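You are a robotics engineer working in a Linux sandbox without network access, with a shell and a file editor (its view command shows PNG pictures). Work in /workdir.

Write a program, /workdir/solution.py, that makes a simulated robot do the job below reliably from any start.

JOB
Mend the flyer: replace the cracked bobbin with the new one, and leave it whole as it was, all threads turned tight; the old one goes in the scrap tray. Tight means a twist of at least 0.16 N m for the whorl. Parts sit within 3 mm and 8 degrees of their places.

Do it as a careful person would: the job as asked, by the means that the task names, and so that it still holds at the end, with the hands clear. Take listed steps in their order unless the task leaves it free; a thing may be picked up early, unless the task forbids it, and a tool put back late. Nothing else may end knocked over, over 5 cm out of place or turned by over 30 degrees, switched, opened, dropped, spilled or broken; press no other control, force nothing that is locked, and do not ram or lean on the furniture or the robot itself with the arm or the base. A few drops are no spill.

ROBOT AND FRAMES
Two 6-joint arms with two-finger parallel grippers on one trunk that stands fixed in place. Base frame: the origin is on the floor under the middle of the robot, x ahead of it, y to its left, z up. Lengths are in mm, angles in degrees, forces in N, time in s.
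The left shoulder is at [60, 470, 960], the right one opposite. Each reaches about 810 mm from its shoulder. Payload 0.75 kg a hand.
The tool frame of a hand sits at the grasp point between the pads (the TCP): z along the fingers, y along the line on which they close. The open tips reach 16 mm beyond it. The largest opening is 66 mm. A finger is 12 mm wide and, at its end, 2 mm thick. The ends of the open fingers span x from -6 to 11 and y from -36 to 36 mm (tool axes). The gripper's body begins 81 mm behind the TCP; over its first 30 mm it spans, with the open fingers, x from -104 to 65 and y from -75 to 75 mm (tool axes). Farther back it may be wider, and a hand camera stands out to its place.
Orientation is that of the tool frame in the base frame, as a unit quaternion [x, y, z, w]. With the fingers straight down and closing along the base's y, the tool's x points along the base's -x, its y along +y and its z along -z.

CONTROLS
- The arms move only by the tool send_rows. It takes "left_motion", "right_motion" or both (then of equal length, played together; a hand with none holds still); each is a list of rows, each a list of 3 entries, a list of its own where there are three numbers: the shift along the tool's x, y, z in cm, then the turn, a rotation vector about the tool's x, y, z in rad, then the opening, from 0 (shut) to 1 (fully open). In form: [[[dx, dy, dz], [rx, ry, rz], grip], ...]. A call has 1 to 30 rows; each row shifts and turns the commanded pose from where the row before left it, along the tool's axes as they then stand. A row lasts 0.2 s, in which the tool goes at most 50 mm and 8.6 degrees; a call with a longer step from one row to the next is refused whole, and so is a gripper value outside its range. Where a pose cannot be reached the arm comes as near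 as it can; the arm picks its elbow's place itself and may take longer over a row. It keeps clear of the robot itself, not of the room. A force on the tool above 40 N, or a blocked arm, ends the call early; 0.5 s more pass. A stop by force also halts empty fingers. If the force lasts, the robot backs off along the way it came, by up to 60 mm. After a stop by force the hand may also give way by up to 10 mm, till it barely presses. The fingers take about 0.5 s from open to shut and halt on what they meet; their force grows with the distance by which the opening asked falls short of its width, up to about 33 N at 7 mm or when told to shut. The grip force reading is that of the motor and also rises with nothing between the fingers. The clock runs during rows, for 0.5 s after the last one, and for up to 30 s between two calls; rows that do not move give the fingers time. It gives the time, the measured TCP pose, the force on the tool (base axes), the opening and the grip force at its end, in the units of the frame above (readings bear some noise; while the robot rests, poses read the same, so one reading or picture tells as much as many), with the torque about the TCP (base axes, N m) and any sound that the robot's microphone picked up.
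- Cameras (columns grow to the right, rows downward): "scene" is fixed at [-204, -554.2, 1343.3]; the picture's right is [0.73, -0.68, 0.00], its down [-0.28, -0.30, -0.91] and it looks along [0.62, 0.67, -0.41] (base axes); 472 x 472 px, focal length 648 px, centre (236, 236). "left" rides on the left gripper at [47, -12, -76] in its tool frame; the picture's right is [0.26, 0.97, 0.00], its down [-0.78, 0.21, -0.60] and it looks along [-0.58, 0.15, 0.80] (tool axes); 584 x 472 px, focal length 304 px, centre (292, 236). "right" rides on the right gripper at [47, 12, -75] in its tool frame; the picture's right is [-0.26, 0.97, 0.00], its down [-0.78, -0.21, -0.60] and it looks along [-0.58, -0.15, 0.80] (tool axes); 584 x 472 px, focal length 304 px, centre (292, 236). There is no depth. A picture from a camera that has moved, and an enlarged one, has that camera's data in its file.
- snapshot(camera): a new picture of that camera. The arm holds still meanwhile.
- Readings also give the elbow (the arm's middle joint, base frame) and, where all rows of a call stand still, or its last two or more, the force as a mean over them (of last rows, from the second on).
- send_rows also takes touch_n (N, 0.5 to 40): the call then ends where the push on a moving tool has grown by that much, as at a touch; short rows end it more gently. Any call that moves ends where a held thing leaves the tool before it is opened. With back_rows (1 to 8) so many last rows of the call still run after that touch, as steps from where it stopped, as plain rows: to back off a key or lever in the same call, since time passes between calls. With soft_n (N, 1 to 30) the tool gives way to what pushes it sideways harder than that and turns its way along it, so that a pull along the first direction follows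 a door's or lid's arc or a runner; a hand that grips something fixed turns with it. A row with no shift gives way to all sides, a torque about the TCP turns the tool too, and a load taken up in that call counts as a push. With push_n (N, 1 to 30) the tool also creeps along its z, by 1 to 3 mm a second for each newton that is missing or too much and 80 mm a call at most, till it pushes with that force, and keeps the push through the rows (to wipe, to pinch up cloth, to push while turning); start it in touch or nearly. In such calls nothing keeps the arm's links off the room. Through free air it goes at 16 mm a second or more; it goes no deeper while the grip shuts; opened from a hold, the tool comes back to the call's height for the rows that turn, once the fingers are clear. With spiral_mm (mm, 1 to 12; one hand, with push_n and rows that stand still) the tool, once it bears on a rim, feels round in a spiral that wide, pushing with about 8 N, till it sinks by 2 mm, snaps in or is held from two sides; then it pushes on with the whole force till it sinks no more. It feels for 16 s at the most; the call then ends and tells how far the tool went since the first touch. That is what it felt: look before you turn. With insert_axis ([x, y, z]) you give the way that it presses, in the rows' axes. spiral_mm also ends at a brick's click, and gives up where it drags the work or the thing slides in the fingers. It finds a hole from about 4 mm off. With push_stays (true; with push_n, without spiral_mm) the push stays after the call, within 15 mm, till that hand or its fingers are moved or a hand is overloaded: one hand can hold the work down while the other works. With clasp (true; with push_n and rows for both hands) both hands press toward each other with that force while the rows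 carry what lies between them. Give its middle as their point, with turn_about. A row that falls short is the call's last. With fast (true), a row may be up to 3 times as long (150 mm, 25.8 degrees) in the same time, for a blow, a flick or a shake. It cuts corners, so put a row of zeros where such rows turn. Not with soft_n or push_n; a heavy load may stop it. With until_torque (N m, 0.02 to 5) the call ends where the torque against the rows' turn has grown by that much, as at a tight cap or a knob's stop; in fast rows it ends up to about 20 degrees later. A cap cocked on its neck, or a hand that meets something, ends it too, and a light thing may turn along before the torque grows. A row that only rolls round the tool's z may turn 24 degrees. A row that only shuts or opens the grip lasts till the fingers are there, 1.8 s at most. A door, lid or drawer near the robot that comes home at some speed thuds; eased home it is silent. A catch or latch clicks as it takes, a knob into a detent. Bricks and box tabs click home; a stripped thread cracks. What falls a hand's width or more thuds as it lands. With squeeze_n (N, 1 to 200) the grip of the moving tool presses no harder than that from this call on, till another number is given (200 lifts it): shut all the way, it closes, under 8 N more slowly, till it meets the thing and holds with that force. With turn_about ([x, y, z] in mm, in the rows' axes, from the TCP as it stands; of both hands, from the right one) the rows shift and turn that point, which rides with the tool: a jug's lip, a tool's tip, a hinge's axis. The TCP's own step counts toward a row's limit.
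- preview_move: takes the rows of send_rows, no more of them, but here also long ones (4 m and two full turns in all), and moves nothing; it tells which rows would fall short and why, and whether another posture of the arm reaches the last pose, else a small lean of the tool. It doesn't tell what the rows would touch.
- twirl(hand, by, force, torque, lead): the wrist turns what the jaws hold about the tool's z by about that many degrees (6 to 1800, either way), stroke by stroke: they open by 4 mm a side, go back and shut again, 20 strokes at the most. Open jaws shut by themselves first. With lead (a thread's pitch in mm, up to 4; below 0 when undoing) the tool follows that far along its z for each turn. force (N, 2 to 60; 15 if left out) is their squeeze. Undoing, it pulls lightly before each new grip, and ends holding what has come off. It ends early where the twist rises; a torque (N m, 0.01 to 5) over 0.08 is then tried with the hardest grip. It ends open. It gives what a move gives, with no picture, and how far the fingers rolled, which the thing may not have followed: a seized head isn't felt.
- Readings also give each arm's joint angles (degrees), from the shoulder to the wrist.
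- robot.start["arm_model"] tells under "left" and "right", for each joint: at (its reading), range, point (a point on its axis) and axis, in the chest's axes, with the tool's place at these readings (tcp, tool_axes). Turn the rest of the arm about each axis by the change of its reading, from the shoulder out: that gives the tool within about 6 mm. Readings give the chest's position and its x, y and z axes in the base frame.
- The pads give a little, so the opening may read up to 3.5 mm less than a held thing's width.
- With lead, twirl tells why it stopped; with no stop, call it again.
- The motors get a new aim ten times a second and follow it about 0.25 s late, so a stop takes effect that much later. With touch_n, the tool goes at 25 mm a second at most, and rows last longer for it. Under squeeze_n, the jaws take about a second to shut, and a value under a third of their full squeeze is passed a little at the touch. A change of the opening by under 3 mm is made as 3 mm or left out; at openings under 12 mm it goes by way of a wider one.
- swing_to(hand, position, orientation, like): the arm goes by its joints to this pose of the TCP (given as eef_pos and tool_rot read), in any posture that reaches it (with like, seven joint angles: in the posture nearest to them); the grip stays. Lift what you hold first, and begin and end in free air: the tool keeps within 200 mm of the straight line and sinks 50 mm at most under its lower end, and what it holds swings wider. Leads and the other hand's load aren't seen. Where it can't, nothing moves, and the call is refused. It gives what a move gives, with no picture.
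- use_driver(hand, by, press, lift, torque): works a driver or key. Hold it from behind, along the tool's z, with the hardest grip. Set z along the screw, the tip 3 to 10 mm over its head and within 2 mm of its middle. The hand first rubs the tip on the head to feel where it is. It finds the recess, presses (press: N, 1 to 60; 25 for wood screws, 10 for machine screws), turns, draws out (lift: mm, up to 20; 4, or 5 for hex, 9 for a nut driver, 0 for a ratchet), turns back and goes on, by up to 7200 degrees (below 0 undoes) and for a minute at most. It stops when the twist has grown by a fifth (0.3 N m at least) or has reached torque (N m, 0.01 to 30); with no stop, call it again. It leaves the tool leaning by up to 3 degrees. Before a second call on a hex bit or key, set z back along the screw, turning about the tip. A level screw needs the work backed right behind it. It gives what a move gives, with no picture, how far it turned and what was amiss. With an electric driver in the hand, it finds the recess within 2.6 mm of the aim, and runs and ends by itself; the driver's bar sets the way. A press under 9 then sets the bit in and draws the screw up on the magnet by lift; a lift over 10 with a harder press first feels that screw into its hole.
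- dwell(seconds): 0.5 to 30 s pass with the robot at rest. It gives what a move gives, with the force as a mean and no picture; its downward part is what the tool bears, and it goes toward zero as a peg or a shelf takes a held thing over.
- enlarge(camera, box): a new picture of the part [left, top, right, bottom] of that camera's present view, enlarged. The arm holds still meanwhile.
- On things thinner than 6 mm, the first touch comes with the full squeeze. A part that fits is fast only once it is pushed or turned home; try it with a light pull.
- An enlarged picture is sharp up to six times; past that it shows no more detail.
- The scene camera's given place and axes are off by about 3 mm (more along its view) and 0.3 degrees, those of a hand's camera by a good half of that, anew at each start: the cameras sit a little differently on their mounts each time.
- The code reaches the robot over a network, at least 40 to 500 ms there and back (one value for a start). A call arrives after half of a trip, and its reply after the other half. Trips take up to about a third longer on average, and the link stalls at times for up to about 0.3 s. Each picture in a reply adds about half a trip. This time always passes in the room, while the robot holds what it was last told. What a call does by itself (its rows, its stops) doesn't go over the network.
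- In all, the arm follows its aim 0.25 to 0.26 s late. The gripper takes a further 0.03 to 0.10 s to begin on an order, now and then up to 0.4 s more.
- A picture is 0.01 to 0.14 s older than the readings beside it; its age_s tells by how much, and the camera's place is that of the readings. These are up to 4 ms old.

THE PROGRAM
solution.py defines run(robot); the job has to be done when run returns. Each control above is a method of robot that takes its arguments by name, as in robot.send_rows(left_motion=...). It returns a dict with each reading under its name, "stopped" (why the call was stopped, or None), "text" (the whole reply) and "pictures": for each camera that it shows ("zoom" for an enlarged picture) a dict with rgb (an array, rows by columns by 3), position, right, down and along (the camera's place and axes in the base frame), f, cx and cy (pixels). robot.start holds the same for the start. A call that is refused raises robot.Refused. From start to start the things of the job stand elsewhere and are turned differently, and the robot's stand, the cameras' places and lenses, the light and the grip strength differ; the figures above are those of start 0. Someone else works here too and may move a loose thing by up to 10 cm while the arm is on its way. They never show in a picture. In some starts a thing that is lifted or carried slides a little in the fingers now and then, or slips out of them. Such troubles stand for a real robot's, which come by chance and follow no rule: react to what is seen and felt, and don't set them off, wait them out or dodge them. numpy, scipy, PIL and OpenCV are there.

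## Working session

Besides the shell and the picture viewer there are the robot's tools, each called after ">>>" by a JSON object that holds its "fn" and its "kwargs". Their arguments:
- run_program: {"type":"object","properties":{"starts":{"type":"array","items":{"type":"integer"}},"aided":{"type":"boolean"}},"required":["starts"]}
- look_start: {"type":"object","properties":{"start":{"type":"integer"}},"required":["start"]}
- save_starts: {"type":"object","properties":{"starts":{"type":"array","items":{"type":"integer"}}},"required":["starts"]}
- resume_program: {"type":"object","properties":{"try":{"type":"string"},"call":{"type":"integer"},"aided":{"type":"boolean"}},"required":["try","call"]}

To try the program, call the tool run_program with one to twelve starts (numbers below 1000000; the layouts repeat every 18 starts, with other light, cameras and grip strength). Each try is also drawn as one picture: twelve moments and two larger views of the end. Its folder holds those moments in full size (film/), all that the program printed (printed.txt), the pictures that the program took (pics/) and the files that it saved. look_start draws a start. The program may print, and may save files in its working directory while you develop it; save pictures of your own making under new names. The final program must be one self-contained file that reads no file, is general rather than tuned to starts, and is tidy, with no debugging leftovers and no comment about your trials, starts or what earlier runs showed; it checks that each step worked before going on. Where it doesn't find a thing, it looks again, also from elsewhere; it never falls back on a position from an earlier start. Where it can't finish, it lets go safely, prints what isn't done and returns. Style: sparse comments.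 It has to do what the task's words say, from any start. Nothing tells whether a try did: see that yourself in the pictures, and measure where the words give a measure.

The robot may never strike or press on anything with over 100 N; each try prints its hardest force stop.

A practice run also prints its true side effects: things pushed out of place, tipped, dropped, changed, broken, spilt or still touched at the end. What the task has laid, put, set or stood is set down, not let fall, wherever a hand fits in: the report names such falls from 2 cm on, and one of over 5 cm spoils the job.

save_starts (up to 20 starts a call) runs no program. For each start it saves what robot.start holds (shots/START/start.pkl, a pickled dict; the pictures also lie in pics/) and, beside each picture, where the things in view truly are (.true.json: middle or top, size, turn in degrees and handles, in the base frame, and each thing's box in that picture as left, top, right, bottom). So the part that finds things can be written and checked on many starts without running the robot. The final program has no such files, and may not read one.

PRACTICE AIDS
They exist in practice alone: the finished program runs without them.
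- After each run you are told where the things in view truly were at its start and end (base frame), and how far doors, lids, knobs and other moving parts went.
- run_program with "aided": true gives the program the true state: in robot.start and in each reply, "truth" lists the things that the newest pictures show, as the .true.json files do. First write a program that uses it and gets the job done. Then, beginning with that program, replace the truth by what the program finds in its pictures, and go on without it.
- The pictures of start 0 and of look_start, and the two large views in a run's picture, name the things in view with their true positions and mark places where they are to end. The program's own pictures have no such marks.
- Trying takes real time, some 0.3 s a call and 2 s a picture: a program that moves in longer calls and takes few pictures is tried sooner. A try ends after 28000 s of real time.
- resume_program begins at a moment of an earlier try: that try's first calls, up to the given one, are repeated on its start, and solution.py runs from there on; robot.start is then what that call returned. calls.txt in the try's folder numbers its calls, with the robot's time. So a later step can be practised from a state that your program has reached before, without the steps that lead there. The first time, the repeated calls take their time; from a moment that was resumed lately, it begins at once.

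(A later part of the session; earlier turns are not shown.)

```bash
cd /workdir && cat src/e_job.py
```

```text
# ---------------------------------------------------------------- the workplace

BENCH, BENCH_REACH = np.array([480., 0., 780.]), np.array([200., 480.])
GOOD_FIT = .42


class Part:
    def __init__(self, name, solid, seat):
        self.name, self.solid, self.seat, self.pose = name, solid, seat, None
        self.radius, self.height = solid.profile[:, :2].max(0)
        self.tall = self.height > 2 * self.radius
        self.hold = self.height - 6 if self.tall else TIP
        self.opening = 2 * self.radius + 15


class Workplace:
    """Knows where things are, looks for them, and moves the hands among them."""

    def __init__(self, robot):
        self.scene = Camera(robot, 'scene')
        self.arms = [Arm(robot, 'left'), Arm(robot, 'right')]
        self.old, self.new = Part('cracked bobbin', BOBBIN, 0.), Part('new bobbin', BOBBIN, 0.)
        self.collar, self.whorl = Part('collar', COLLAR, 100.), Part('whorl', WHORL, 114.5)
        self.parts = [self.old, self.new, self.collar, self.whorl]
        self.stack = [self.old, self.collar, self.whorl]
        self.flyer, self.table, self.tray = None, BENCH[2], None
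        self.spots, self.clutter = None, 1.

    def other(self, arm):
        return self.arms[arm is self.arms[0]]

    def nearest(self, point):
        return sorted(self.arms, key=lambda arm: flat(arm.shoulder - point))

    def below(self, point):
        return np.r_[point[:2], self.table]

    def assembly(self):
        return FLYER + [part.solid.moved(part.seat * UP) for part in self.stack]

    def clearance(self, poses, but=None):
        """The least gap between an open hand at each pose and the things on the table."""
        posts = [(self.flyer.p + z * UP, r) for r, z in ((62, -33), (54, 80), (28 if self.stack else 4, 135))]
        if but in self.stack:
            posts = posts[:1]
        if self.tray is not None and but is not self.old:
            posts.append((self.tray + TRAY_RIM * UP, 80))
        for part in self.parts:
            if part.pose and part is not but and part not in self.stack:
                points = part.pose(part.solid.corners())
                middle = points.mean(0)
                posts.append((np.r_[middle[:2], points[:, 2].max()], flat(points - middle).max()))
        hand = hand_points(Arm.OPEN)
        points = np.array([pose(hand) for pose in poses])
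        return np.min([np.maximum(flat(points - top) - r, points[..., 2] - top[2]).min(1) for top, r in posts], 0)

    def travel(self, arm, goal):
        """Goes up, across above everything, and down."""
        def high(pose):
            points = hand_points(arm.width)
            if arm.load:
                points = np.vstack([points, arm.grip(arm.load.solid.corners())])
            return pose.moved(UP * max(0., self.table + BLOCK + SPINDLE + 30 - pose(points)[:, 2].min()))

        corners = [high(pose) for pose in (arm.pose, goal) if high(pose).p[2] > pose.p[2] + 1]
        arm.line(*corners, goal, step=25. if arm.load else 40.)
        if np.linalg.norm(arm.pose.p - goal.p) > 20:
            raise Miss(f'the {arm.name} arm did not arrive')

    def retire(self, arm):
        home = arm.frame(arm.shoulder + [240, -np.sign(arm.shoulder[1]) * 70, 170])
        if not arm.load and np.linalg.norm(home.p - arm.pose.p) > 40:
            self.travel(arm, home)

    def observe(self, arm, first=False):
        """Puts an empty hand where it sees the flyer from the side."""
        self.travel(arm, arm.frame(self.flyer.p - 170 * arm.outward(self.flyer.p) + 140 * UP, 40))
        self.register(arm, first)

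    def watch(self, arm, point, swing):
        """Puts an empty hand where it sees a point on the table from above, if it can get there."""
        back, out = np.clip(flat(point - arm.shoulder) - 280, 0, 240), spin(swing) @ arm.outward(point)
        pose = pointing(self.below(point) + 260 * UP - back * out, np.degrees(np.arctan2(back + 65, 310)) - 15, out, UP)
        if not arm.reaches(pose):
            return False
        self.retire(self.other(arm))
        if flat(self.other(arm).pose.p - pose.p) < 200:
            return False
        self.travel(arm, pose)
        return True

    def cameras(self, point):
        """Cameras that may show a point; empty hands move to see it from new sides."""
        yield self.scene
        for swing in (0, 35, -35):
            for arm in self.nearest(point):
                if not arm.load and self.watch(arm, point, swing):
                    yield arm.camera

    def look(self, camera, points=None, margin=0., but=None):
        view, arm = camera.look(points, margin), camera.arm
        if arm and arm.load and arm.load is not but:
            view.cover((arm.pose @ arm.grip)(arm.load.solid.corners()))
        return view

    def find_flyer(self):
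        shape = self.assembly()
        turned = [solid for solid in shape if flat(solid.at) == 0]
        for camera in self.cameras(BENCH):
            tilt = 3. if camera.arm else 0.
            for guess, _ in camera.look().scan(turned, [Pose(BLOCK * UP)], BENCH, BENCH_REACH)[:3]:
                view = camera.look(guess(corners(shape)), 15)
                pose = view.fit(turned, guess, 12, tilt).pose
                maps = view.nearness(max(1., 1.5 / view.pixel(pose.p)))
                pose = max((pose @ Pose(R=spin(yaw)) for yaw in range(0, 180, 3)),
                           key=lambda at: view.rate(*view.contour(shape, at, 2., True), at.R[None], at.p[None], *maps))
                pose, score = view.fit(shape, pose, 2, tilt, 3)
                if score > GOOD_FIT:
                    self.flyer, self.table = Pose(pose.p, between(pose.axis, UP) @ pose.R), pose.p[2] - BLOCK
                    self.spots = grid(self.below(pose.p) - [40, 0, 0], np.array([60, 380]), 15)
                    return
        raise Miss('the flyer is not in sight')

    def register(self, arm, first=False):
        """Corrects an arm's readings by how it sees the flyer."""
        shape = self.assembly()
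        for shift, tilt, yaw in [(3., 1.2, 1.), (8., 3., 3.), (13., 4., 4.), (18., 5., 5.)][first:]:
            view = self.look(arm.camera, self.flyer(corners(shape)), 3 * shift)
            pose, score = view.fit(shape, self.flyer, shift, tilt, yaw, arm.pose.p)
            if score > GOOD_FIT:
                return arm.correct(self.flyer @ pose.inverse() @ arm.pose)
        raise Miss('the flyer does not look as expected')

    def sight(self, part, camera, guess, shift, tilt):
        """The part's pose, if it shows near the guess."""
        view = self.look(camera, guess(part.solid.corners()), 2.5 * shift + 2, part)
        pose, score = view.fit([part.solid], guess, shift, tilt)
        return pose if score > GOOD_FIT else None

    def find(self, part):
        """Finds a loose part, near where it was last or anywhere on the bench."""
        middle = self.below((part.pose or self.flyer).p)
        others = [p.pose.p for p in self.parts if p.pose and p is not part] + [self.flyer.p]
        for reach in (160, 400)[not part.pose:]:
            for camera in self.cameras(middle):
                guesses = self.look(camera).scan([part.solid], [Pose()], middle, reach)
                for guess in [pose for pose, _ in guesses if flat(pose.p - others).min() > 25][:3]:
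                    pose = self.sight(part, camera, guess, 7, 1.5 if camera.arm else 0.)
                    if pose and abs(pose.p[2] - self.table) < 15:
                        part.pose = Pose(pose.p)
                        return
        raise Miss(f'the {part.name} is not in sight')

    def green(self, view, points):
        hue, saturation, _ = view.colour(points)
        return (abs(hue - 145) < 45) & (saturation > .1) & view.sees(points)

    def find_tray(self):
        """Finds the middle of the largest circle that the green tray surely covers."""
        middle = self.below(self.flyer.p if self.tray is None else self.tray)
        for camera in self.cameras(middle):
            view, points = self.look(camera), grid(middle, 400, 4)
            green = self.green(view, points + TRAY_FLOOR * UP) & self.green(view, points + (TRAY_RIM - 2) * UP)
            green = cv2.morphologyEx(np.uint8(green).reshape(201, 201), cv2.MORPH_CLOSE, np.ones((3, 3)))
            room = 4 * cv2.distanceTransform(np.pad(green, 1), cv2.DIST_L2, 5)[1:-1, 1:-1].ravel()
            if room.max() > 46:
                self.tray = points[room > room.max() - 5].mean(0)
                return
        raise Miss('the scrap tray is not in sight')

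    def chart(self, camera):
        """Notes how much of the table round each spot is not seen to be bare wood."""
        disc = grid(0, 48, 6)
        points, view = self.spots[:, None] + disc[flat(disc) < 49], self.look(camera)
        (hue, saturation, value), seen = view.colour(points), view.sees(points)
        if seen.any():
            wood = (abs(hue - np.median(hue[seen])) < 16) & (value > .4 * np.median(value[seen]))
            self.clutter = np.minimum(self.clutter, 1 - (seen & wood & (abs(saturation - .37) < .31)).mean(1))

    def survey(self):
        for arm in self.arms:
            arm.camera.calibrate()
            arm.sync()
            self.retire(arm)
        self.find_flyer()
        near, far = self.nearest(self.flyer.p)
        self.observe(far, True)
        self.retire(far)
        self.find(self.new)
        self.find_tray()
        self.retire(far)
        self.observe(near, True)
        side = np.sign(near.shoulder[1] - self.flyer.p[1])
        self.travel(near, pointing(self.below(self.flyer.p) + [-110, 130 * side, 320], 0, np.array([1., 0, 0]), UP))
        self.chart(near.camera)
```

```bash
cd /workdir && cat src/f_job.py; cat dev/dbg.py; cat dev/build.py; cat solution.py
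```

```text
# ---------------------------------------------------------------- the job

THREAD, HOVER = 5., SPINDLE + 13
TIGHT, ENOUGH = .26, .19


class Job(Workplace):
    def placing(self, arm, point, swing=0., grip=None):
        """The tool's pose at which the held part stands upright on a point."""
        grip = grip or arm.grip
        R = arm.frame(point, angle(grip.axis, -UP), swing).R
        R = between(R @ grip.axis, UP) @ R
        return Pose(point - R @ grip.p, R)

    def grasping(self, arm, part, tilt, swing):
        return arm.frame(part.pose([0, 0, part.hold]), tilt, swing) @ Pose([0 if part is self.whorl else -PAD, 0, 0])

    def plan(self, part, points):
        """The arm and grasp that take a part, and stand it on these points, with the most room."""
        swings = (0,) if part in self.stack else (0, 30, -30, 60, -60, 90, -90)
        options = []
        for arm, tilt, swing in product(self.arms, (30, 40, 50) if part.tall else (0,), swings):
            grasp = self.grasping(arm, part, tilt, swing)
            gap = self.clearance([grasp.raised(-back) for back in (0, 35, 70)], part).min()
            poses = [self.placing(arm, point, 0, grasp.inverse() @ part.pose) for point in points]
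            spare = min(arm.spare(pose) for pose in poses + [grasp])
            if gap > 5 and spare > -35 and arm.reaches(arm.reachable(grasp)):
                options.append((min(gap, 30) + min(spare, 20) - .1 * abs(swing) - .3 * tilt, arm, tilt, swing))
        if not options:
            raise Miss(f'no hand can get at the {part.name}')
        return max(options, key=lambda option: option[0])[1:]

    def close(self, arm, part):
        arm.shut()
        if abs(arm.width + 2 - 2 * part.radius) > 5:
            raise Miss(f'the fingers missed the {part.name}')

    def take(self, part, *points):
        """Grips a part, on the spindle or on the table, so that it can be stood on these points."""
        if part in self.stack:
            part.pose = self.flyer.raised(part.seat)
        arm, tilt, swing = self.plan(part, points)
        self.retire(self.other(arm))
        arm.open(part.opening)
        self.travel(arm, self.grasping(arm, part, tilt, swing).raised(-65))
        for back, shift in ((32, 6.), (0 if part.tall else 4, 2.)):
            if part in self.stack:
                self.register(arm)
            else:
                pose = self.sight(part, arm.camera, part.pose, shift, 1.)
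                if not pose:
                    raise Miss(f'the {part.name} is not where it was')
                part.pose = Pose(pose([0, 0, part.height]) - part.height * UP)
            grasp = self.grasping(arm, part, tilt, swing)
            arm.line(grasp.raised(-back))
        arm.settle(grasp.raised(-back))
        if back:
            arm.lower(grasp)
        grip = arm.pose.inverse() @ part.pose
        self.close(arm, part)
        arm.load, arm.grip = part, grip.moved([0, -grip([0, 0, part.hold])[1], 0])
        return arm

    def gauge(self, arm, camera=None):
        """Looks where the held part is."""
        part, guess = arm.load, arm.pose @ arm.grip
        if arm.width < 2 * part.radius - 10:
            raise Miss(f'the {part.name} slipped out')
        for shift, tilt in ((3., 2.), (6., 7.)):
            pose = self.sight(part, camera or arm.camera, guess, shift, tilt)
            if pose:
                arm.grip = arm.pose.inverse() @ pose
                return pose
        raise Miss(f'the {part.name} does not show in the fingers')

    def lift(self, arm):
        """Lifts the held part off the spindle or the table."""
        part = arm.load
        rise = HOVER + 5 - self.flyer.inverse()((arm.pose @ arm.grip).p)[2] if part in self.stack else 30
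        if part in self.stack:
            self.stack.remove(part)
        arm.line(arm.pose.moved(rise * UP), step=10)
        self.gauge(arm)

    def release(self, arm):
        part = arm.load
        part.pose = Pose((arm.pose @ arm.grip).p)
        arm.open(part.opening)
        arm.line(arm.pose.raised(-45))

    def stand(self, arm, point, swing):
        """Sets the held part down on a point, from just above it."""
        part = arm.load
        self.gauge(arm)
        arm.line(self.placing(arm, point + 12 * UP, swing), step=15)
        arm.lower(self.placing(arm, point, swing), arm.grip.p)
        self.release(arm)
        pose = self.sight(part, arm.camera, part.pose, 4, 1)
        if not pose:
            raise Miss(f'the {part.name} is not where it was set down')
        part.pose = Pose(pose.p)

    def free_spot(self, arm):
        """A bare spot near the flyer where the hand has room, and the swing for it."""
        for camera in chain([None], self.cameras(self.flyer.p - 150 * arm.outward(self.flyer.p))):
            if camera:
                self.chart(camera)
            options = [(spot, swing, clutter) for spot, clutter in zip(self.spots, self.clutter)
                       if clutter < .04 and flat(spot - arm.shoulder) > 280
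                       and arm.spare(self.placing(arm, spot)) > 25 for swing in (0, -45, 45)]
            if options:
                gaps = self.clearance([self.placing(arm, spot, swing) for spot, swing, _ in options], arm.load)
                cost = [.06 * flat(spot - self.flyer.p) + .05 * abs(swing) + 200 * clutter
                        for spot, swing, clutter in options]
                best = np.argmax(np.minimum(gaps, 40) - cost)
                if gaps[best] > 15:
                    return options[best][:2]
        raise Miss(f'there is no room for the {arm.load.name}')

    def park(self, arm):
        for _ in range(3):
            spot, swing = self.free_spot(arm)
            self.travel(arm, self.placing(arm, spot + 135 * UP, swing))
            if arm.load is not self.new and self.new not in self.stack:
                self.find(self.new)
            if self.clearance([self.placing(arm, spot, swing)], arm.load)[0] > 10:
                return self.stand(arm, spot, swing)
        raise Miss(f'there is no room for the {arm.load.name}')

    def grip_whorl(self, arm, roll, rise):
        """Takes a fresh, centred grip on the whorl while it is on the spindle."""
        arm.open(self.whorl.opening)
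        arm.roll(roll)
        arm.settle(arm.frame(self.flyer([0, 0, self.whorl.seat + rise + 12]), 0, -roll), .8, 4)
        self.close(arm, self.whorl)

    def unscrew(self):
        part, (arm, helper) = self.whorl, self.nearest(self.flyer.p)
        self.retire(helper)
        self.travel(arm, arm.frame(self.flyer([0, 0, 170]), 0, -160))
        self.register(arm)
        arm.line(arm.frame(self.flyer([0, 0, 145]), 0, -160))
        self.register(arm)
        turned = 0.
        for _ in range(14):
            rise = THREAD * min(1., turned / 1440)
            self.grip_whorl(arm, 160, rise)
            start = arm.pose
            if not turned:
                arm.roll(135, 4)
                if flat(arm.pose.p - start.p) > 3:
                    continue
            arm.roll(-160)
            turned += 320
            if turned > 1300:
                start = arm.pose
                arm.line(start.moved(13 * UP), step=7)
                if arm.pose.p[2] > start.p[2] + 8:
                    arm.load, arm.grip = part, start.inverse() @ self.flyer.raised(part.seat + THREAD)
                    return arm
                arm.relax()
        raise Miss('the whorl does not come off')

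    def remove(self, part):
        if part in self.stack:
            arm = self.unscrew() if part is self.whorl else self.take(part)
            self.lift(arm)
            self.park(arm)

    def scrap(self):
        part = self.old
        self.find_tray()
        arm = self.take(part, self.tray + TRAY_FLOOR * UP, part.pose.p + HOVER * UP if part.pose else self.flyer([0, 0, HOVER]))
        self.lift(arm)
        for _ in range(3):
            point = self.tray + TRAY_FLOOR * UP
            swings = [swing for swing in (0, 25, -25, 50, -50) if arm.reaches(self.placing(arm, point, swing))]
            if not swings:
                break
            gaps = self.clearance([self.placing(arm, point, swing) for swing in swings], part)
            swing = swings[np.argmax(np.minimum(gaps, 25))]
            self.travel(arm, self.placing(arm, point + 100 * UP, swing))
            self.find_tray()
            if flat(self.tray - point) < 15:
                return self.stand(arm, self.tray + TRAY_FLOOR * UP, swing)
        raise Miss('the tray is out of reach')

    def held(self, arm):
        """Where the held part is as against the flyer; a bobbin hides the spindle from its own hand's camera."""
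        if arm.load.tall:
            return self.flyer.inverse() @ self.gauge(arm, self.other(arm).camera)
        self.register(arm)
        return self.flyer.inverse() @ self.gauge(arm)

    def slip_on(self, arm, depth, swing=0.):
        """Lowers the held part over the spindle, down to a height."""
        def over(height):
            return arm.reachable(self.placing(arm, self.flyer([0, 0, height]), swing), arm.grip.p)

        part = arm.load
        self.travel(arm, over(HOVER + 10))
        if part.tall:
            self.observe(self.other(arm))
        for _ in range(3):
            for _ in range(5):
                pose = self.held(arm)
                if flat(pose.p) < 1 and abs(pose.p[2] - HOVER) < 6 and arm.pose.angle_to(over(pose.p[2])) < 2:
                    break
                arm.settle(over(HOVER), .6, 4, arm.grip.p)
            if depth < SPINDLE - 15:
                arm.line(over(SPINDLE - 13), step=6, hold=True)
            else:
                arm.lower(over(depth), arm.grip.p)
            pose = self.held(arm)
            if pose.p[2] < SPINDLE - 4.5 and flat(pose.p) < 2.5:
                break
            arm.line(arm.pose.moved((HOVER - pose.p[2]) * UP), step=10)
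        else:
            raise Miss(f'the {part.name} does not go onto the spindle')
        for _ in range(8):
            if pose.p[2] < depth + 2.5:
                return
            goal = arm.pose.moved(-min(pose.p[2] - depth, 40) * UP)
            if pose.p[2] - depth > 40:
                arm.line(goal, step=8)
            else:
                arm.lower(goal)
            pose = self.held(arm)
        raise Miss(f'the {part.name} sticks on the spindle')

    def seated(self, part, arm, within):
        """How far above its seat the part shows on the spindle, if it is within so much of it."""
        self.register(arm)
        pose = self.sight(part, arm.camera, self.flyer.raised(part.seat + within / 3), within / 2, 1.5)
        offset = pose and self.flyer.inverse()(pose.p) - part.seat * UP
        return pose is not None and flat(offset) < 2.5 and abs(offset[2]) < within

    def mount(self, part):
        if part not in self.stack:
            arm = self.take(part, self.flyer([0, 0, HOVER if part.tall else SPINDLE]))
            self.lift(arm)
            self.slip_on(arm, part.seat)
            self.release(arm)
            self.stack.append(part)
            if not self.seated(part, arm, 2.5):
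                raise Miss(f'the {part.name} is not on its seat')

    def tighten(self, arm):
        """Turns the whorl by small steps till it is tight or the pads slip; tells the twist that it took."""
        def step():
            arm.roll(arm.inverse(arm.command, arm.q)[5] + 1.5)
            return arm.twist

        arm.open(self.whorl.opening)
        arm.roll(-10)
        friction = np.mean([step() for _ in range(7)][2:])
        self.grip_whorl(arm, 0, 0)
        start, twists, most = arm.pose, [0.], 0.
        for count in range(36):
            twists.append(step() - friction)
            if flat(arm.pose.p - start.p) > 3:
                break
            most = max(most, np.mean(twists[-2:]))
            if most > TIGHT or count > 12 and np.mean(twists[-4:]) < .04:
                break
        arm.relax()
        return most

    def screw_on(self):
        part = self.whorl
        arm = self.unscrew() if part in self.stack else self.take(part, self.flyer([0, 0, part.seat]))
        self.lift(arm)
        self.slip_on(arm, part.seat + THREAD, 160)
        turned = 0.
        for _ in range(12):
            start = arm.q[5]
            arm.relax(2.5)
            stopped = arm.roll(160, 9, until_torque=.12)
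            turned += arm.q[5] - start
            if part not in self.stack:
                arm.open(part.opening)
                self.stack.append(part)
            if stopped and any(self.tighten(arm) > ENOUGH for _ in range(1 + 2 * (turned > 1300))):
                break
            self.grip_whorl(arm, -160, THREAD * max(0., 1 - turned / 1440))
        else:
            raise Miss('the whorl does not get tight')
        arm.open()
        arm.line(arm.pose.raised(-45))
        self.observe(arm)
        if not self.seated(part, arm, 1.2):
            raise Miss('the whorl is tight but not on its seat')

    def let_go(self):
        """Sets down what is still held and lifts the hands away; tells which part is unaccounted for."""
        for arm in self.arms:
            part = arm.load
            if part and arm.width > 2 * part.radius - 10:
                self.retire(self.other(arm))
                self.park(arm)
            elif part or arm.width < 2 or arm.opening == 0:
                arm.open()
        for arm in self.arms:
            self.retire(arm)

    def locate(self, part):
        """Looks whether a part is on the spindle, and else where it lies."""
        if part in self.stack:
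            self.stack.remove(part)
        arm = self.nearest(self.flyer.p)[0]
        self.observe(arm)
        if self.seated(part, arm, 8 if part is self.whorl else 2.5):
            self.stack.append(part)
        else:
            self.find(part)

    def attempt(self, step, part):
        for left in (4, 3, 2, 1, 0):
            try:
                if left < 4:
                    self.let_go()
                    if part:
                        self.locate(part)
                return step()
            except Miss as miss:
                if not left:
                    raise
                print(f'Trying again: {miss}.')

    def steps(self):
        return [('find the things', self.survey, None),
                ('take off the whorl', lambda: self.remove(self.whorl), self.whorl),
                ('take off the collar', lambda: self.remove(self.collar), self.collar),
                ('put the cracked bobbin in the scrap tray', self.scrap, self.old),
                ('fit the new bobbin', lambda: self.mount(self.new), self.new),
                ('put the collar back', lambda: self.mount(self.collar), self.collar),
                ('screw the whorl on tight', self.screw_on, self.whorl)]


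def run(robot):
    job = Job(robot)
    steps = job.steps()
    try:
        while steps:
            job.attempt(*steps[0][1:])
            steps.pop(0)
    except Miss as miss:
        print(f'Giving up: {miss}. Not done: {"; ".join(step[0] for step in steps)}.')
    job.let_go()
"""Development harness: logs calls, draws fits, keeps checkpoints for resuming."""
import sys,pickle,os,time,numpy as np,cv2
import job
from job import *
np.set_printoptions(precision=2,suppress=True,linewidth=220)
G={'robot':None,'n':0,'truth':{},'fit':0,'clock':0,'quiet':False}
class Spy:
    def __getattr__(s,k):
        if k.startswith('__'): raise AttributeError(k)
        a=getattr(G['robot'],k)
        if k in('start','Refused'): return a
        def call(*x,**kw):
            r=a(*x,**kw); G['n']+=1; G['clock']=r.get('clock',G['clock'])
            for t in r.get('truth') or []: G['truth'][t['name']]=t
            if r.get('stopped'): log('STOP',r['stopped'])
            if k in('send_rows','swing_to','dwell'):
                for line in r['text'].split('\n'):
                    if 'sound' in line or 'heard' in line or 'slip' in line or 'short' in line: log('TEXT',line[:300])
            return r
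        return call
def log(*a): print('[%d %.0fs]'%(G['n'],G['clock']),*a)
def attach(robot):
    G['robot']=robot
    for t in robot.start.get('truth') or []: G['truth'][t['name']]=t
    return Spy()
def truth(name):
    t=G['truth'].get(name); return t and (t.get('centre'),t.get('yaw'),t.get('tilt'))
def checkpoint(tag,state):
    pickle.dump((state,G['n'],G['truth']),open(f'ck_{tag}.pkl','wb')); log('CHECKPOINT',tag)
def restore(path):
    state,G['n'],G['truth']=pickle.load(open(path,'rb')); return state
def overlay(v,shape,pose,im=None,col=(0,255,0)):
    if im is None: im=np.ascontiguousarray(v.rgb.copy()); im[v.free==0]//=2
    X=v.contour(shape,pose,6*v.pixel(pose.p))[0]
    for u in v.project(pose(X)): cv2.circle(im,(int(round(u[0])),int(round(u[1]))),1,col,-1)
    return im
_fit=View.fit
def fit(s,shape,guess,shift,tilt,yaw=0.,pivot=None):
    f=_fit(s,shape,guess,shift,tilt,yaw,pivot)
    if G['quiet']: return f
    G['fit']+=1; name='f%03d_%d'%(G['n'],G['fit'])
    log(name,'solids',len(shape),'score %.2f'%f.score,'p',f.pose.p,'d',f.pose.p-guess.p,'rot',np.degrees(rotvec(f.pose.R)))
    cv2.imwrite(name+'.jpg',overlay(s,shape,f.pose)[...,::-1],[1,92])
    pickle.dump(dict(view=slim(s),shape=shape,guess=guess,args=(shift,tilt,yaw,pivot),fit=f),open(name+'.fit','wb'))
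    return f
def slim(v): return dict(rgb=v.rgb,position=v.eye,right=v.axes[0],down=v.axes[1],along=v.axes[2],f=v.f,cx=v.centre[0]+.5,cy=v.centre[1]+.5,free=np.packbits(v.free))
def fat(d):
    v=View(d); v.free=np.unpackbits(d['free'])[:v.free.size].reshape(v.free.shape); return v
def keep(tag,v):
    pickle.dump(dict(view=slim(v)),open(tag+'.fit','wb')); cv2.imwrite(tag+'.jpg',v.rgb[...,::-1],[1,92]); return v
View.fit=fit
def show(a,tag=''):
    log(tag,a.name,'p',a.pose.p,'q',a.q,'lag',a.inverse(a.command,a.q)-a.q-a.sag(a.q),'F',np.array(a.reply[a.name+'_force']),'w',a.width,'tw %.2f'%a.twist)
def verbose():
    _play=Arm.play
    def play(s,rows,**o):
        try: return _play(s,rows,**o)
        finally: show(s,'%d rows %s'%(len(rows),o or ''))
    Arm.play=play
def trace(names):
    import functools
    for n in names:
        def wrap(n,f):
            @functools.wraps(f)
            def g(s,*a,**k):
                desc=' '.join(getattr(x,'name',None) or (str(np.round(x,1)) if isinstance(x,(np.ndarray,int,float)) else '') for x in a)
                log('>',n,desc)
                try: r=f(s,*a,**k)
                except Miss as m:
                    log('!',n,m); raise
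                if n in('free_spot','tighten','seated'): log('<',n,r)
                if n=='plan': log('<',n,r[0].name,r[1:])
                if n=='held': log('<',n,r.p,r.axis)
                if n=='find': log('<',n,a[0].pose.p,a[0].pose.axis)
                if n=='find_tray': log('<',n,s.tray,truth('scrap tray'))
                if n in('lift','close'): log('<',n,'w',a[0].width,'grip N',a[0].reply[a[0].name+'_grip_force'],a[0].grip and (a[0].grip.p,a[0].grip.axis))
                if n=='survey': log('<',n,s.flyer.p,[(x.name,x.error.p,np.degrees(rotvec(x.error.R))) for x in s.arms])
                return r
            return g
        setattr(Job,n,wrap(n,getattr(Job,n)))
TRACE='survey find find_tray plan take lift close stand free_spot park unscrew slip_on held seated tighten screw_on let_go locate'.split()
def main(robot,ck=None,start=0,stop=None):
    robot=attach(robot); trace(TRACE)
    J=restore(ck) if ck else Job(robot)
    steps=J.steps()
    try:
        for i in range(start,stop or len(steps)):
            log('==== STEP',i,steps[i][0]); J.attempt(*steps[i][1:]); checkpoint('%d'%(i+1),J)
        log('==== DONE')
    except Miss as m: log('==== GIVE UP',m)
    J.let_go()
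import glob
open('/workdir/dev/job.py','w').write(''.join(open(f).read() for f in sorted(glob.glob('/workdir/src/*.py'))).rstrip()+'\n')
import sys; sys.path.insert(0,'/workdir/dev')
import dbg
def run(robot):
    dbg.main(robot)
```

```bash
cd /workdir && sed -i '/^        arm.note(reply)$/d' src/c_vision.py && python3 dev/build.py && grep -n "note(" dev/job.py
```

```text
438:        self.note(robot.start)
443:    def note(self, reply):
531:            self.note(self.robot.send_rows(**{self.name + '_motion': rows[i:i + 30]}, **options))
548:        self.note(self.robot.send_rows(**{self.name + '_motion': self.aim(q)[:30]}))
599:            self.note(self.robot.swing_to(hand=self.name, position=list(self.command.p),
```

>>> {"fn": "run_program", "kwargs": {"starts": [0,11,4], "aided": true}}

```text
start 0: the program ran to its end; ended at 344 s after 219 calls; force stops 0; side effects: none; picture: runs/026_start0/film.png
truly, at the start (base frame, mm): new bobbin middle [338.0, 13.0, 830.0], turned 169.0 degrees; leather collar middle [430.0, 60.0, 945.0], turned -90.0 degrees; whorl middle [430.0, 60.0, 963.0], turned -90.0 degrees; cracked bobbin middle [430.0, 60.0, 888.0], turned -90.0 degrees; scrap tray inside top [415.0, -105.0, 784.0], turned -90.0 degrees; scrap tray middle [415.0, -105.0, 795.0], turned -90.0 degrees; cake of yarn middle [480.0, -285.0, 807.0], turned -90.0 degrees; woven place mat middle [510.0, 374.0, 781.0], its own corners [[661.0, 318.0, 781.0], [660.0, 320.0, 783.0], [363.0, 322.0, 783.0], [361.0, 321.0, 781.0]], 52% lying open
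truly, at the end (base frame, mm): new bobbin middle [430.0, 60.0, 888.0], turned 124.0 degrees; leather collar middle [370.0, 163.0, 787.0], turned -36.0 degrees; whorl middle [435.0, 256.0, 790.0], turned -89.0 degrees; cracked bobbin middle [415.0, -105.0, 834.0], turned -75.0 degrees; scrap tray inside top [415.0, -105.0, 784.0], turned -90.0 degrees; cake of yarn middle [440.0, -405.0, 807.0], turned -90.0 degrees; cake of yarn middle [480.0, -285.0, 807.0], turned -90.0 degrees; woven place mat middle [510.0, 374.0, 781.0], its own corners [[661.0, 318.0, 781.0], [660.0, 320.0, 783.0], [363.0, 322.0, 783.0], [361.0, 321.0, 781.0]], 52% lying open
truly, parts that move: yarn winder crank turns from 0 (shut) to 360 (open) degrees: 0 at the start, 0 to 0 on the way, 0 at the end; fifth handwork table drawer slides from 0 (shut) to 340 (open) mm: 0 at the start, 0 to 0 on the way, 0 at the end; fourth handwork table drawer slides from 0 (shut) to 340 (open) mm: 0 at the start, 0 to 0 on the way, 0 at the end; third handwork table drawer slides from 0 (shut) to 340 (open) mm: 0 at the start, 0 to 0 on the way, 0 at the end; last handwork table drawer slides from 0 (shut) to 340 (open) mm: 0 at the start, 0 to 0 on the way, 0 at the end

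[198 315s] > locate collar
[200 319s] f200_55 solids 9 score 0.69 p [439.42  60.43 838.52] d [0.46 0.35 0.32] rot [ 0.04 -0.05  0.14]
[200 319s] > seated collar left 2.5
[201 319s] f201_56 solids 9 score 0.69 p [439.05  59.99 838.11] d [ 0.09 -0.1  -0.09] rot [ 0.03  0.02 -0.2 ]
[202 319s] f202_57 solids 1 score 0.19 p [439.23  59.83 940.08] d [ 0.27 -0.26  1.04] rot [ 1.11 -1.89  0.03]
[202 319s] < seated False
[202 319s] > find collar
[204 319s] f204_58 solids 1 score 0.82 p [380.62 165.45 778.96] d [ 0.13  0.16 -1.24] rot [ 0. -0. -0.]
[204 319s] < find [380.62 165.45 778.96] [0. 0. 1.]
[204 319s] > take collar [439.   60.1 965.2]
[204 319s] > plan collar 
[204 319s] ! plan no hand can get at the collar
[204 319s] ! take no hand can get at the collar
Trying again: no hand can get at the collar.
[204 319s] > let_go 
[205 325s] > locate collar
[207 328s] f207_59 solids 9 score 0.69 p [438.73  59.96 838.2 ] d [-0.23 -0.13 -0.  ] rot [-0.07 -0.02  0.22]
[207 328s] > seated collar left 2.5
[208 328s] f208_60 solids 9 score 0.69 p [439.04  60.07 838.14] d [ 0.08 -0.02 -0.06] rot [ 0.   -0.01  0.04]
[209 328s] f209_61 solids 1 score 0.17 p [439.27  60.35 939.67] d [0.3  0.27 0.63] rot [-0.91  0.22  0.04]
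[209 328s] < seated False
[209 328s] > find collar
[211 328s] f211_62 solids 1 score 0.82 p [380.37 165.13 779.23] d [ 2.23  2.17 -0.97] rot [ 0. -0. -0.]
[211 328s] < find [380.37 165.13 779.23] [0. 0. 1.]
[211 328s] > take collar [439.   60.1 965.2]
[211 328s] > plan collar 
[211 328s] ! plan no hand can get at the collar
[211 328s] ! take no hand can get at the collar
Trying again: no hand can get at the collar.
[211 328s] > let_go 
[212 334s] > locate collar
[214 338s] f214_63 solids 9 score 0.70 p [439.23  60.14 838.28] d [0.27 0.05 0.08] rot [ 0.02 -0.   -0.25]
[214 338s] > seated collar left 2.5
[215 338s] f215_64 solids 9 score 0.70 p [438.87  60.   838.21] d [-0.1  -0.09  0.01] rot [-0.01  0.02 -0.07]
[216 338s] f216_65 solids 1 score 0.19 p [438.64  59.68 940.14] d [-0.33 -0.41  1.1 ] rot [-0.35 -0.01  0.04]
[216 338s] < seated False
[216 338s] > find collar
[218 338s] f218_66 solids 1 score 0.82 p [380.61 165.43 778.97] d [ 0.24  0.3  -1.23] rot [ 0. -0. -0.]
[218 338s] < find [380.61 165.43 778.97] [0. 0. 1.]
[218 338s] > take collar [439.   60.1 965.2]
[218 338s] > plan collar 
[218 338s] ! plan no hand can get at the collar
[218 338s] ! take no hand can get at the collar
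[218 338s] ==== GIVE UP no hand can get at the collar
[218 338s] > let_go

start 11: the program crashed; ended at 58 s after 39 calls; force stops 0; side effects: none; picture: runs/026_start11/film.png
truly, at the start (base frame, mm): new bobbin middle [554.0, -11.0, 830.0], turned 122.0 degrees; leather collar middle [430.0, -90.0, 945.0], turned -90.0 degrees; whorl middle [430.0, -90.0, 963.0], turned -90.0 degrees; cracked bobbin middle [430.0, -90.0, 888.0], turned -90.0 degrees; scrap tray inside top [415.0, -255.0, 784.0], turned -90.0 degrees; scrap tray middle [415.0, -255.0, 795.0], turned -90.0 degrees; cake of yarn middle [480.0, -435.0, 807.0], turned -90.0 degrees; woven place mat middle [510.0, 224.0, 781.0], its own corners [[661.0, 168.0, 781.0], [660.0, 170.0, 783.0], [363.0, 172.0, 783.0], [361.0, 171.0, 781.0]], 52% lying open; yarn winder crank middle [650.0, -315.0, 882.0], turned to 0.0 degrees (shut 0.0, open 360.0)
truly, at the end (base frame, mm): new bobbin middle [554.0, -11.0, 830.0], turned 122.0 degrees; leather collar middle [430.0, -90.0, 945.0], turned -90.0 degrees; whorl middle [430.0, -90.0, 963.0], turned -90.0 degrees; cracked bobbin middle [430.0, -90.0, 888.0], turned -90.0 degrees; scrap tray inside top [415.0, -255.0, 784.0], turned -90.0 degrees; scrap tray middle [415.0, -255.0, 795.0], turned -90.0 degrees; yarn winder crank middle [650.0, -315.0, 882.0], turned to 0.0 degrees (shut 0.0, open 360.0); cone of yarn middle [710.0, 90.0, 871.0], turned -90.0 degrees; fourth handwork table drawer middle [501.0, 21.0, 655.0], slid to 0.0 (shut 0.0, open 340.0); woven place mat middle [510.0, 224.0, 781.0], its own corners [[661.0, 168.0, 781.0], [660.0, 170.0, 783.0], [363.0, 172.0, 783.0], [361.0, 171.0, 781.0]], 52% lying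 open; cake of yarn middle [480.0, -435.0, 807.0], turned -90.0 degrees; fifth handwork table drawer middle [501.0, -285.0, 655.0], slid to 0.0 (shut 0.0, open 340.0); rag shuttle middle [370.0, 680.0, 787.0], turned -90.0 degrees
truly, parts that move: yarn winder crank turns from 0 (shut) to 360 (open) degrees: 0 at the start, 0 to 0 on the way, 0 at the end; fourth handwork table drawer slides from 0 (shut) to 340 (open) mm: 0 at the start, 0 to 0 on the way, 0 at the end; fifth handwork table drawer slides from 0 (shut) to 340 (open) mm: 0 at the start, 0 to 0 on the way, 0 at the end
1 (row 1: joint 6 at its end (1 is at the shoulder); short by 17.0 mm and 5.0 degrees)
[29 44s] > close right whorl
[30 45s] ! close the fingers missed the whorl
[30 45s] ! unscrew the fingers missed the whorl
Trying again: the fingers missed the whorl.
[30 45s] > let_go 
[32 47s] TEXT right hand out of reach, approached as far as the arm can: row 1 (row 1: joint 6 at its end (1 is at the shoulder); short by 17.0 mm and 4.0 degrees)
[32 47s] ! let_go the right arm did not arrive
Trying again: the right arm did not arrive.
[32 47s] > let_go 
[33 48s] TEXT right hand out of reach, approached as far as the arm can: row 1 (row 1: joint 6 at its end (1 is at the shoulder); short by 17.0 mm and 8.0 degrees)
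[34 52s] ! let_go the right arm did not arrive
Trying again: the right arm did not arrive.
[34 52s] > let_go 
[35 53s] TEXT right hand out of reach, approached as far as the arm can: row 5 (row 5: the arm is stretched; short by 32.0 mm and 7.0 degrees)
[35 53s] ! let_go the right arm did not arrive
Trying again: the right arm did not arrive.
[35 53s] > let_go 
[36 54s] TEXT right hand out of reach, approached as far as the arm can: row 1 (row 1: the arm is stretched; short by 9.0 mm and 2.0 degrees)
[37 55s] ! let_go the right arm did not arrive
[37 55s] ==== GIVE UP the right arm did not arrive
[37 55s] > let_go 
[38 57s] TEXT right hand out of reach, approached as far as the arm can: row 4 (row 4: the arm is stretched; short by 9.0 mm and 3.0 degrees)
[39 58s] TEXT right hand out of reach, approached as far as the arm can: row 1 (row 1: the arm is stretched; short by 11.0 mm and 3.0 degrees)
[39 58s] ! let_go the right arm did not arrive
Traceback (most recent call last):
  File "solution.py", line 4, in run
    dbg.main(robot)
    ~~~~~~~~^^^^^^^
  File "/workdir/dev/dbg.py", line 91, in main
    J.let_go()
    ~~~~~~~~^^
  File "/workdir/dev/dbg.py", line 68, in g
    try: r=f(s,*a,**k)
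           ~^^^^^^^^^^
  File "/workdir/dev/job.py", line 1121, in let_go
    self.retire(arm)
    ~~~~~~~~~~~^^^^^
  File "/workdir/dev/job.py", line 693, in retire
    self.travel(arm, home)
    ~~~~~~~~~~~^^^^^^^^^^^
  File "/workdir/dev/job.py", line 688, in travel
    raise Miss(f'the {arm.name} arm did not arrive')
job.Miss: the right arm did not arrive

start 4: the program ran to its end; ended at 463 s after 286 calls; force stops 0; side effects: none; picture: runs/026_start4/film.png
truly, at the start (base frame, mm): new bobbin middle [558.0, 207.0, 830.0], turned 14.0 degrees; leather collar middle [430.0, 160.0, 945.0], turned -90.0 degrees; whorl middle [430.0, 160.0, 963.0], turned -90.0 degrees; cracked bobbin middle [430.0, 160.0, 888.0], turned -90.0 degrees; scrap tray inside top [415.0, -5.0, 784.0], turned -90.0 degrees; scrap tray middle [415.0, -5.0, 795.0], turned -90.0 degrees; cake of yarn middle [480.0, -185.0, 807.0], turned -90.0 degrees; yarn winder crank middle [650.0, -65.0, 882.0], turned to 0.0 degrees (shut 0.0, open 360.0); cake of yarn middle [440.0, -305.0, 807.0], turned -90.0 degrees
truly, at the end (base frame, mm): new bobbin middle [430.0, 159.0, 888.0], turned 97.0 degrees; leather collar middle [430.0, 160.0, 945.0], turned -75.0 degrees; whorl middle [430.0, 160.0, 963.0], turned 81.0 degrees; cracked bobbin middle [423.0, 2.0, 834.0], turned -52.0 degrees; scrap tray inside top [415.0, -5.0, 784.0], turned -90.0 degrees; cake of yarn middle [440.0, -305.0, 807.0], turned -90.0 degrees; woven place mat middle [510.0, 474.0, 781.0], its own corners [[661.0, 418.0, 781.0], [660.0, 420.0, 783.0], [363.0, 422.0, 783.0], [361.0, 421.0, 781.0]], 52% lying open; cake of yarn middle [480.0, -185.0, 807.0], turned -90.0 degrees
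truly, parts that move: yarn winder crank turns from 0 (shut) to 360 (open) degrees: 0 at the start, 0 to 0 on the way, 0 at the end; fifth handwork table drawer slides from 0 (shut) to 340 (open) mm: 0 at the start, 0 to 0 on the way, 0 at the end; fourth handwork table drawer slides from 0 (shut) to 340 (open) mm: 0 at the start, 0 to 0 on the way, 0 at the end; third handwork table drawer slides from 0 (shut) to 340 (open) mm: 0 at the start, 0 to 0 on the way, 0 at the end; last handwork table drawer slides from 0 (shut) to 340 (open) mm: 0 at the start, 0 to 0 on the way, 0 at the end
ft
[196 318s] f196_53 solids 10 score 0.45 p [428.86 150.46 842.64] d [-1.54 -1.48  0.22] rot [-0.09  0.62 -0.76]
[197 318s] f197_54 solids 1 score 0.74 p [433.35 151.73 997.91] d [ 0.88  0.14 -0.02] rot [ -2.05  -0.14 140.35]
[197 318s] < held [  2.95  -0.22 155.49] [-0.03  0.01  1.  ]
[199 322s] > held left
[200 322s] f200_55 solids 10 score 0.46 p [430.07 151.1  842.3 ] d [-0.32 -0.84 -0.12] rot [-0.07  0.07  0.19]
[201 322s] f201_56 solids 1 score 0.73 p [430.7  151.57 982.63] d [ 0.3  -0.48  0.12] rot [  0.46   0.   139.36]
[201 322s] < held [  0.3   -0.37 140.21] [ 0.01 -0.    1.  ]
[203 326s] > held left
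[204 326s] f204_57 solids 10 score 0.46 p [430.64 152.23 842.5 ] d [0.24 0.29 0.08] rot [ 0.01 -0.02  0.24]
[205 326s] f205_58 solids 1 score 0.74 p [431.15 152.07 964.54] d [-0.05  0.08  0.1 ] rot [ -0.43   0.05 139.42]
[205 326s] < held [  0.76   0.12 122.12] [-0.01  0.    1.  ]
[207 329s] > held left
[208 329s] f208_59 solids 10 score 0.45 p [430.51 151.83 842.21] d [ 0.11 -0.11 -0.21] rot [-0.01 -0.04  0.21]
[209 329s] f209_60 solids 1 score 0.74 p [430.72 152.59 961.79] d [-0.14  0.22  0.04] rot [  0.22  -0.01 139.51]
[209 329s] < held [  0.33   0.65 119.37] [ 0. -0.  1.]
[219 354s] > close left whorl
[220 355s] < close w 44.9 grip N 33.2 (array([ 3.15, -0.23, 16.22]), array([-0.02, -0.  , -1.  ]))
[230 377s] > close left whorl
[231 378s] < close w 43.6 grip N 33.1 (array([ 3.15, -0.23, 16.22]), array([-0.02, -0.  , -1.  ]))
[238 396s] > close left whorl
[239 398s] < close w 44.7 grip N 33.2 (array([ 3.15, -0.23, 16.22]), array([-0.02, -0.  , -1.  ]))
[247 416s] > close left whorl
[248 417s] < close w 43.3 grip N 33.3 (array([ 3.15, -0.23, 16.22]), array([-0.02, -0.  , -1.  ]))
[250 423s] STOP stopped in row 21 (left hand): the torque grew by the amount asked; the commanded pose is now the measured one
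[251 424s] > tighten left
[267 441s] > close left whorl
[268 442s] < close w 44.7 grip N 33.1 (array([ 3.15, -0.23, 16.22]), array([-0.02, -0.  , -1.  ]))
[279 452s] < tighten 0.26013369460503366
[283 457s] f283_61 solids 11 score 0.61 p [441.24 165.4  845.31] d [10.85 13.46  2.89] rot [ 0.77 -1.55  2.25]
[283 457s] > seated whorl left 1.2
[284 457s] f284_62 solids 11 score 0.61 p [430.38 151.95 842.55] d [-0.02  0.01  0.13] rot [-0.08 -0.05  0.37]
[285 457s] f285_63 solids 1 score 0.73 p [430.9  151.88 956.92] d [ 0.5  -0.06 -0.4 ] rot [-0.03 -0.11  0.29]
[285 457s] < seated True
[285 457s] CHECKPOINT 7
[285 457s] ==== DONE
[285 457s] > let_go
```

```bash
cd /workdir && head -40 runs/026_start11/printed.txt | cut -c1-260; echo; head -45 runs/026_start11/calls.txt | cut -c1-220
```

```text
[0 0s] ==== STEP 0 find the things
[0 0s] > survey 
[1 0s] f001_1 solids 1 score 0.92 p [-0.36 -0.3   0.75] d [-0.36 -0.3   0.75] rot [ 0. -0. -0.]
[4 5s] f004_2 solids 1 score 0.87 p [-1.87 -3.14  2.28] d [-1.87 -3.14  2.28] rot [-0. -0.  0.]
[8 9s] f008_3 solids 5 score 0.68 p [434.24 -87.68 842.11] d [-3.95 -9.92  4.11] rot [0. 0. 0.]
[8 9s] f008_4 solids 11 score 0.70 p [434.28 -87.54 842.07] d [ 0.04  0.14 -0.04] rot [ 0.    0.   -0.04]
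[10 15s] f010_5 solids 11 score 0.75 p [431.96 -77.96 825.09] d [ -2.31   9.57 -16.98] rot [ 3.03 -0.3  -1.18]
[11 19s] > find new bobbin
[13 19s] f013_6 solids 1 score 0.74 p [558.25  -7.98 784.23] d [2.67 4.72 0.16] rot [0. 0. 0.]
[13 19s] < find [558.25  -7.98 784.23] [0. 0. 1.]
[13 19s] > find_tray 
[14 19s] < find_tray [ 420.28 -243.54  784.07] ([415.0, -255.0, 795.0], -90.0, 0)
[16 24s] f016_7 solids 11 score 0.60 p [429.88 -87.06 837.97] d [-4.4   0.47 -4.1 ] rot [-0.68 -0.93 -0.72]
[18 29s] < survey [434.28 -87.54 842.07] [('left', array([-0.94,  3.18,  4.92]), array([-3.03,  0.3 ,  1.14])), ('right', array([11.8 , -6.4 ,  4.77]), array([0.68, 0.93, 0.68]))]
[18 29s] CHECKPOINT 1
[18 29s] ==== STEP 1 take off the whorl
[18 29s] > unscrew 
[20 34s] f020_8 solids 11 score 0.61 p [447.69 -97.51 841.44] d [13.41 -9.97 -0.63] rot [-1.68 -2.23 -2.63]
[22 37s] f022_9 solids 11 score 0.59 p [435.45 -87.01 842.02] d [ 1.17  0.53 -0.05] rot [ 0.03 -0.24  0.26]
[24 40s] TEXT right hand out of reach, approached as far as the arm can: row 1 (row 1: joint 6 at its end (1 is at the shoulder); short by 1.0 mm and 11.0 degrees)
[25 40s] TEXT right hand out of reach, approached as far as the arm can: row 1 (row 1: joint 6 at its end (1 is at the shoulder); short by 1.0 mm and 7.0 degrees)
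[26 41s] TEXT right hand out of reach, approached as far as the arm can: row 1 (row 1: joint 6 at its end (1 is at the shoulder); short by 14.0 mm and 5.0 degrees)
[27 42s] TEXT right hand out of reach, approached as far as the arm can: row 1 (row 1: joint 6 at its end (1 is at the shoulder); short by 13.0 mm and 5.0 degrees)
[28 43s] TEXT right hand out of reach, approached as far as the arm can: row 1 (row 1: joint 6 at its end (1 is at the shoulder); short by 15.0 mm and 5.0 degrees)
[29 44s] TEXT right hand out of reach, approached as far as the arm can: row 1 (row 1: joint 6 at its end (1 is at the shoulder); short by 17.0 mm and 5.0 degrees)
[29 44s] > close right whorl
[30 45s] ! close the fingers missed the whorl
[30 45s] ! unscrew the fingers missed the whorl
Trying again: the fingers missed the whorl.
[30 45s] > let_go 
[32 47s] TEXT right hand out of reach, approached as far as the arm can: row 1 (row 1: joint 6 at its end (1 is at the shoulder); short by 17.0 mm and 4.0 degrees)
[32 47s] ! let_go the right arm did not arrive
Trying again: the right arm did not arrive.
[32 47s] > let_go 
[33 48s] TEXT right hand out of reach, approached as far as the arm can: row 1 (row 1: joint 6 at its end (1 is at the shoulder); short by 17.0 mm and 8.0 degrees)
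[34 52s] ! let_go the right arm did not arrive
Trying again: the right arm did not arrive.
[34 52s] > let_go 
[35 53s] TEXT right hand out of reach, approached as far as the arm can: row 5 (row 5: the arm is stretched; short by 32.0 mm and 7.0 degrees)
[35 53s] ! let_go the right arm did not arrive

1 0.2 s snapshot
2 1.6 s swing_to
3 4.7 s send_rows
4 4.8 s snapshot
5 6.2 s swing_to
6 8.6 s send_rows
7 8.7 s snapshot
8 9.5 s enlarge
9 14.7 s send_rows
10 14.9 s enlarge
11 19.2 s send_rows
12 19.3 s snapshot
13 20.2 s enlarge
14 20.8 s snapshot
15 24.1 s send_rows
16 24.2 s enlarge
17 28.6 s send_rows
18 28.8 s snapshot
19 34.3 s send_rows
20 34.5 s enlarge
21 36.9 s send_rows
22 37.0 s enlarge
23 38.5 s send_rows
24 39.5 s send_rows
25 40.4 s send_rows
26 41.2 s send_rows
27 42.1 s send_rows
28 43.0 s send_rows
29 43.8 s send_rows
30 45.0 s send_rows
31 46.2 s send_rows
32 47.1 s send_rows
33 48.0 s send_rows
34 51.6 s send_rows
35 53.4 s send_rows
36 54.3 s send_rows
37 55.2 s send_rows
38 56.6 s send_rows
39 57.7 s send_rows
```

```bash
cd /workdir && grep -v " f[0-9]" runs/026_start0/printed.txt | head -90 | cut -c1-240
```

```text
[0 0s] ==== STEP 0 find the things
[0 0s] > survey 
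[11 19s] > find new bobbin
[13 19s] < find [347.1   13.33 779.84] [0. 0. 1.]
[13 19s] > find_tray 
[14 19s] < find_tray [425.18 -99.47 780.2 ] ([415.0, -105.0, 795.0], -90.0, 0)
[18 28s] < survey [438.96  60.08 838.2 ] [('left', array([ 3.68, -3.43, -0.95]), array([-0.09, -1.63, -0.75])), ('right', array([ 8.98,  0.34, -0.2 ]), array([ 0.1 , -0.54,  0.89]))]
[18 28s] CHECKPOINT 1
[18 28s] ==== STEP 1 take off the whorl
[18 28s] > unscrew 
[25 45s] > close left whorl
[26 47s] < close w 44.5 grip N 32.7 None
[32 60s] > close left whorl
[33 61s] < close w 44.5 grip N 33.2 None
[36 70s] > close left whorl
[37 71s] < close w 44.5 grip N 32.8 None
[40 79s] > close left whorl
[41 81s] < close w 43.8 grip N 32.6 None
[45 91s] > close left whorl
[46 93s] < close w 44.8 grip N 33.1 None
[48 98s] > lift left
[50 99s] < lift w 44.8 grip N 32.8 (array([0.24, 1.03, 9.09]), array([-0.,  0., -1.]))
[50 99s] > park left
[50 99s] > free_spot left
[50 99s] < free_spot (array([443.96, 255.08, 780.2 ]), 0)
[52 108s] > find new bobbin
[54 108s] < find [347.11  13.33 779.83] [0. 0. 1.]
[54 108s] > stand left [444.  255.1 780.2] 0
[61 117s] CHECKPOINT 2
[61 117s] ==== STEP 2 take off the collar
[61 117s] > take collar
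[61 117s] > plan collar 
[61 117s] < plan left (0, 0)
[74 136s] > close left collar
[75 137s] < close w 24.3 grip N 33.0 (array([0.18, 0.15, 8.63]), array([ 0., -0., -1.]))
[75 137s] > lift left
[77 139s] < lift w 24.3 grip N 33.2 (array([ 3.8 ,  0.06, 15.57]), array([-0.01, -0.  , -1.  ]))
[77 139s] > park left
[77 139s] > free_spot left
[77 139s] < free_spot (array([353.96, 225.08, 780.2 ]), 45)
[78 144s] > find new bobbin
[80 144s] < find [347.11  13.33 779.84] [0. 0. 1.]
[80 144s] > stand left [354.  225.1 780.2] 45
[87 153s] CHECKPOINT 3
[87 153s] ==== STEP 3 put the cracked bobbin in the scrap tray
[87 153s] > find_tray 
[88 153s] < find_tray [ 425.47 -100.04  780.2 ] ([415.0, -105.0, 795.0], -90.0, 0)
[88 153s] > take cracked bobbin [ 425.5 -100.   784.2] [439.   60.1 978.2]
[88 153s] > plan cracked bobbin 
[88 153s] < plan left (40, 0)
[94 164s] > close left cracked bobbin
[95 165s] < close w 53.1 grip N 32.9 (array([ 4.48,  0.6 , 15.72]), array([-0.01,  0.  , -1.  ]))
[95 165s] > lift left
[97 170s] < lift w 53.1 grip N 32.8 (array([62.1 ,  0.33, 74.95]), array([-0.63,  0.  , -0.78]))
[98 174s] > find_tray 
[99 174s] < find_tray [423.69 -99.6  780.2 ] ([415.0, -105.0, 795.0], -90.0, 0)
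[99 174s] > stand left [423.7 -99.6 784.2] 25
[106 183s] CHECKPOINT 4
[106 183s] ==== STEP 4 fit the new bobbin
[106 183s] > take new bobbin [439.   60.1 978.2]
[106 183s] > plan new bobbin 
[106 183s] < plan left (30, 60)
[117 199s] > close left new bobbin
[118 200s] < close w 54.4 grip N 32.9 (array([61.8 ,  0.17, 74.62]), array([-0.63,  0.  , -0.78]))
[118 200s] > lift left
[119 202s] STOP stopped in row 5 (left hand): the held thing left the tool; the commanded pose is now the measured one
[120 203s] ! lift the left arm stopped: stopped in row 5 (left hand): the held thing left the tool; the commanded pose is now the measured one
Trying again: the left arm stopped: stopped in row 5 (left hand): the held thing left the tool; the commanded pose is now the measured one.
[120 203s] > let_go 
[122 209s] > locate new bobbin
[124 212s] > seated new bobbin left 2.5
[126 212s] < seated False
[126 212s] > find new bobbin
[128 212s] < find [346.23   9.68 779.81] [0. 0. 1.]
[128 212s] > take new bobbin [439.   60.1 978.2]
[128 212s] > plan new bobbin 
[128 212s] < plan left (30, 60)
[139 231s] > close left new bobbin
[140 233s] < close w 53.1 grip N 32.8 (array([51.1 , -0.78, 83.89]), array([-0.5 ,  0.01, -0.87]))
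[140 233s] > lift left
[142 234s] < lift w 53.1 grip N 32.9 (array([55.88,  3.33, 90.36]), array([-0.5 , -0.03, -0.87]))
[142 234s] > slip_on left 0.0
[145 244s] > held left
[146 244s] < held [ -0.05  -1.21 157.31] [-0.01  0.01  1.  ]
[151 252s] > held left
[152 252s] < held [ -1.21  -0.82 142.43] [0.01 0.01 1.  ]
[153 254s] > held left
[154 254s] < held [ -0.29  -0.99 143.21] [0.   0.01 1.  ]
[159 262s] > held left
[160 262s] < held [ -0.34  -0.38 141.11] [0.02 0.01 1.  ]
```

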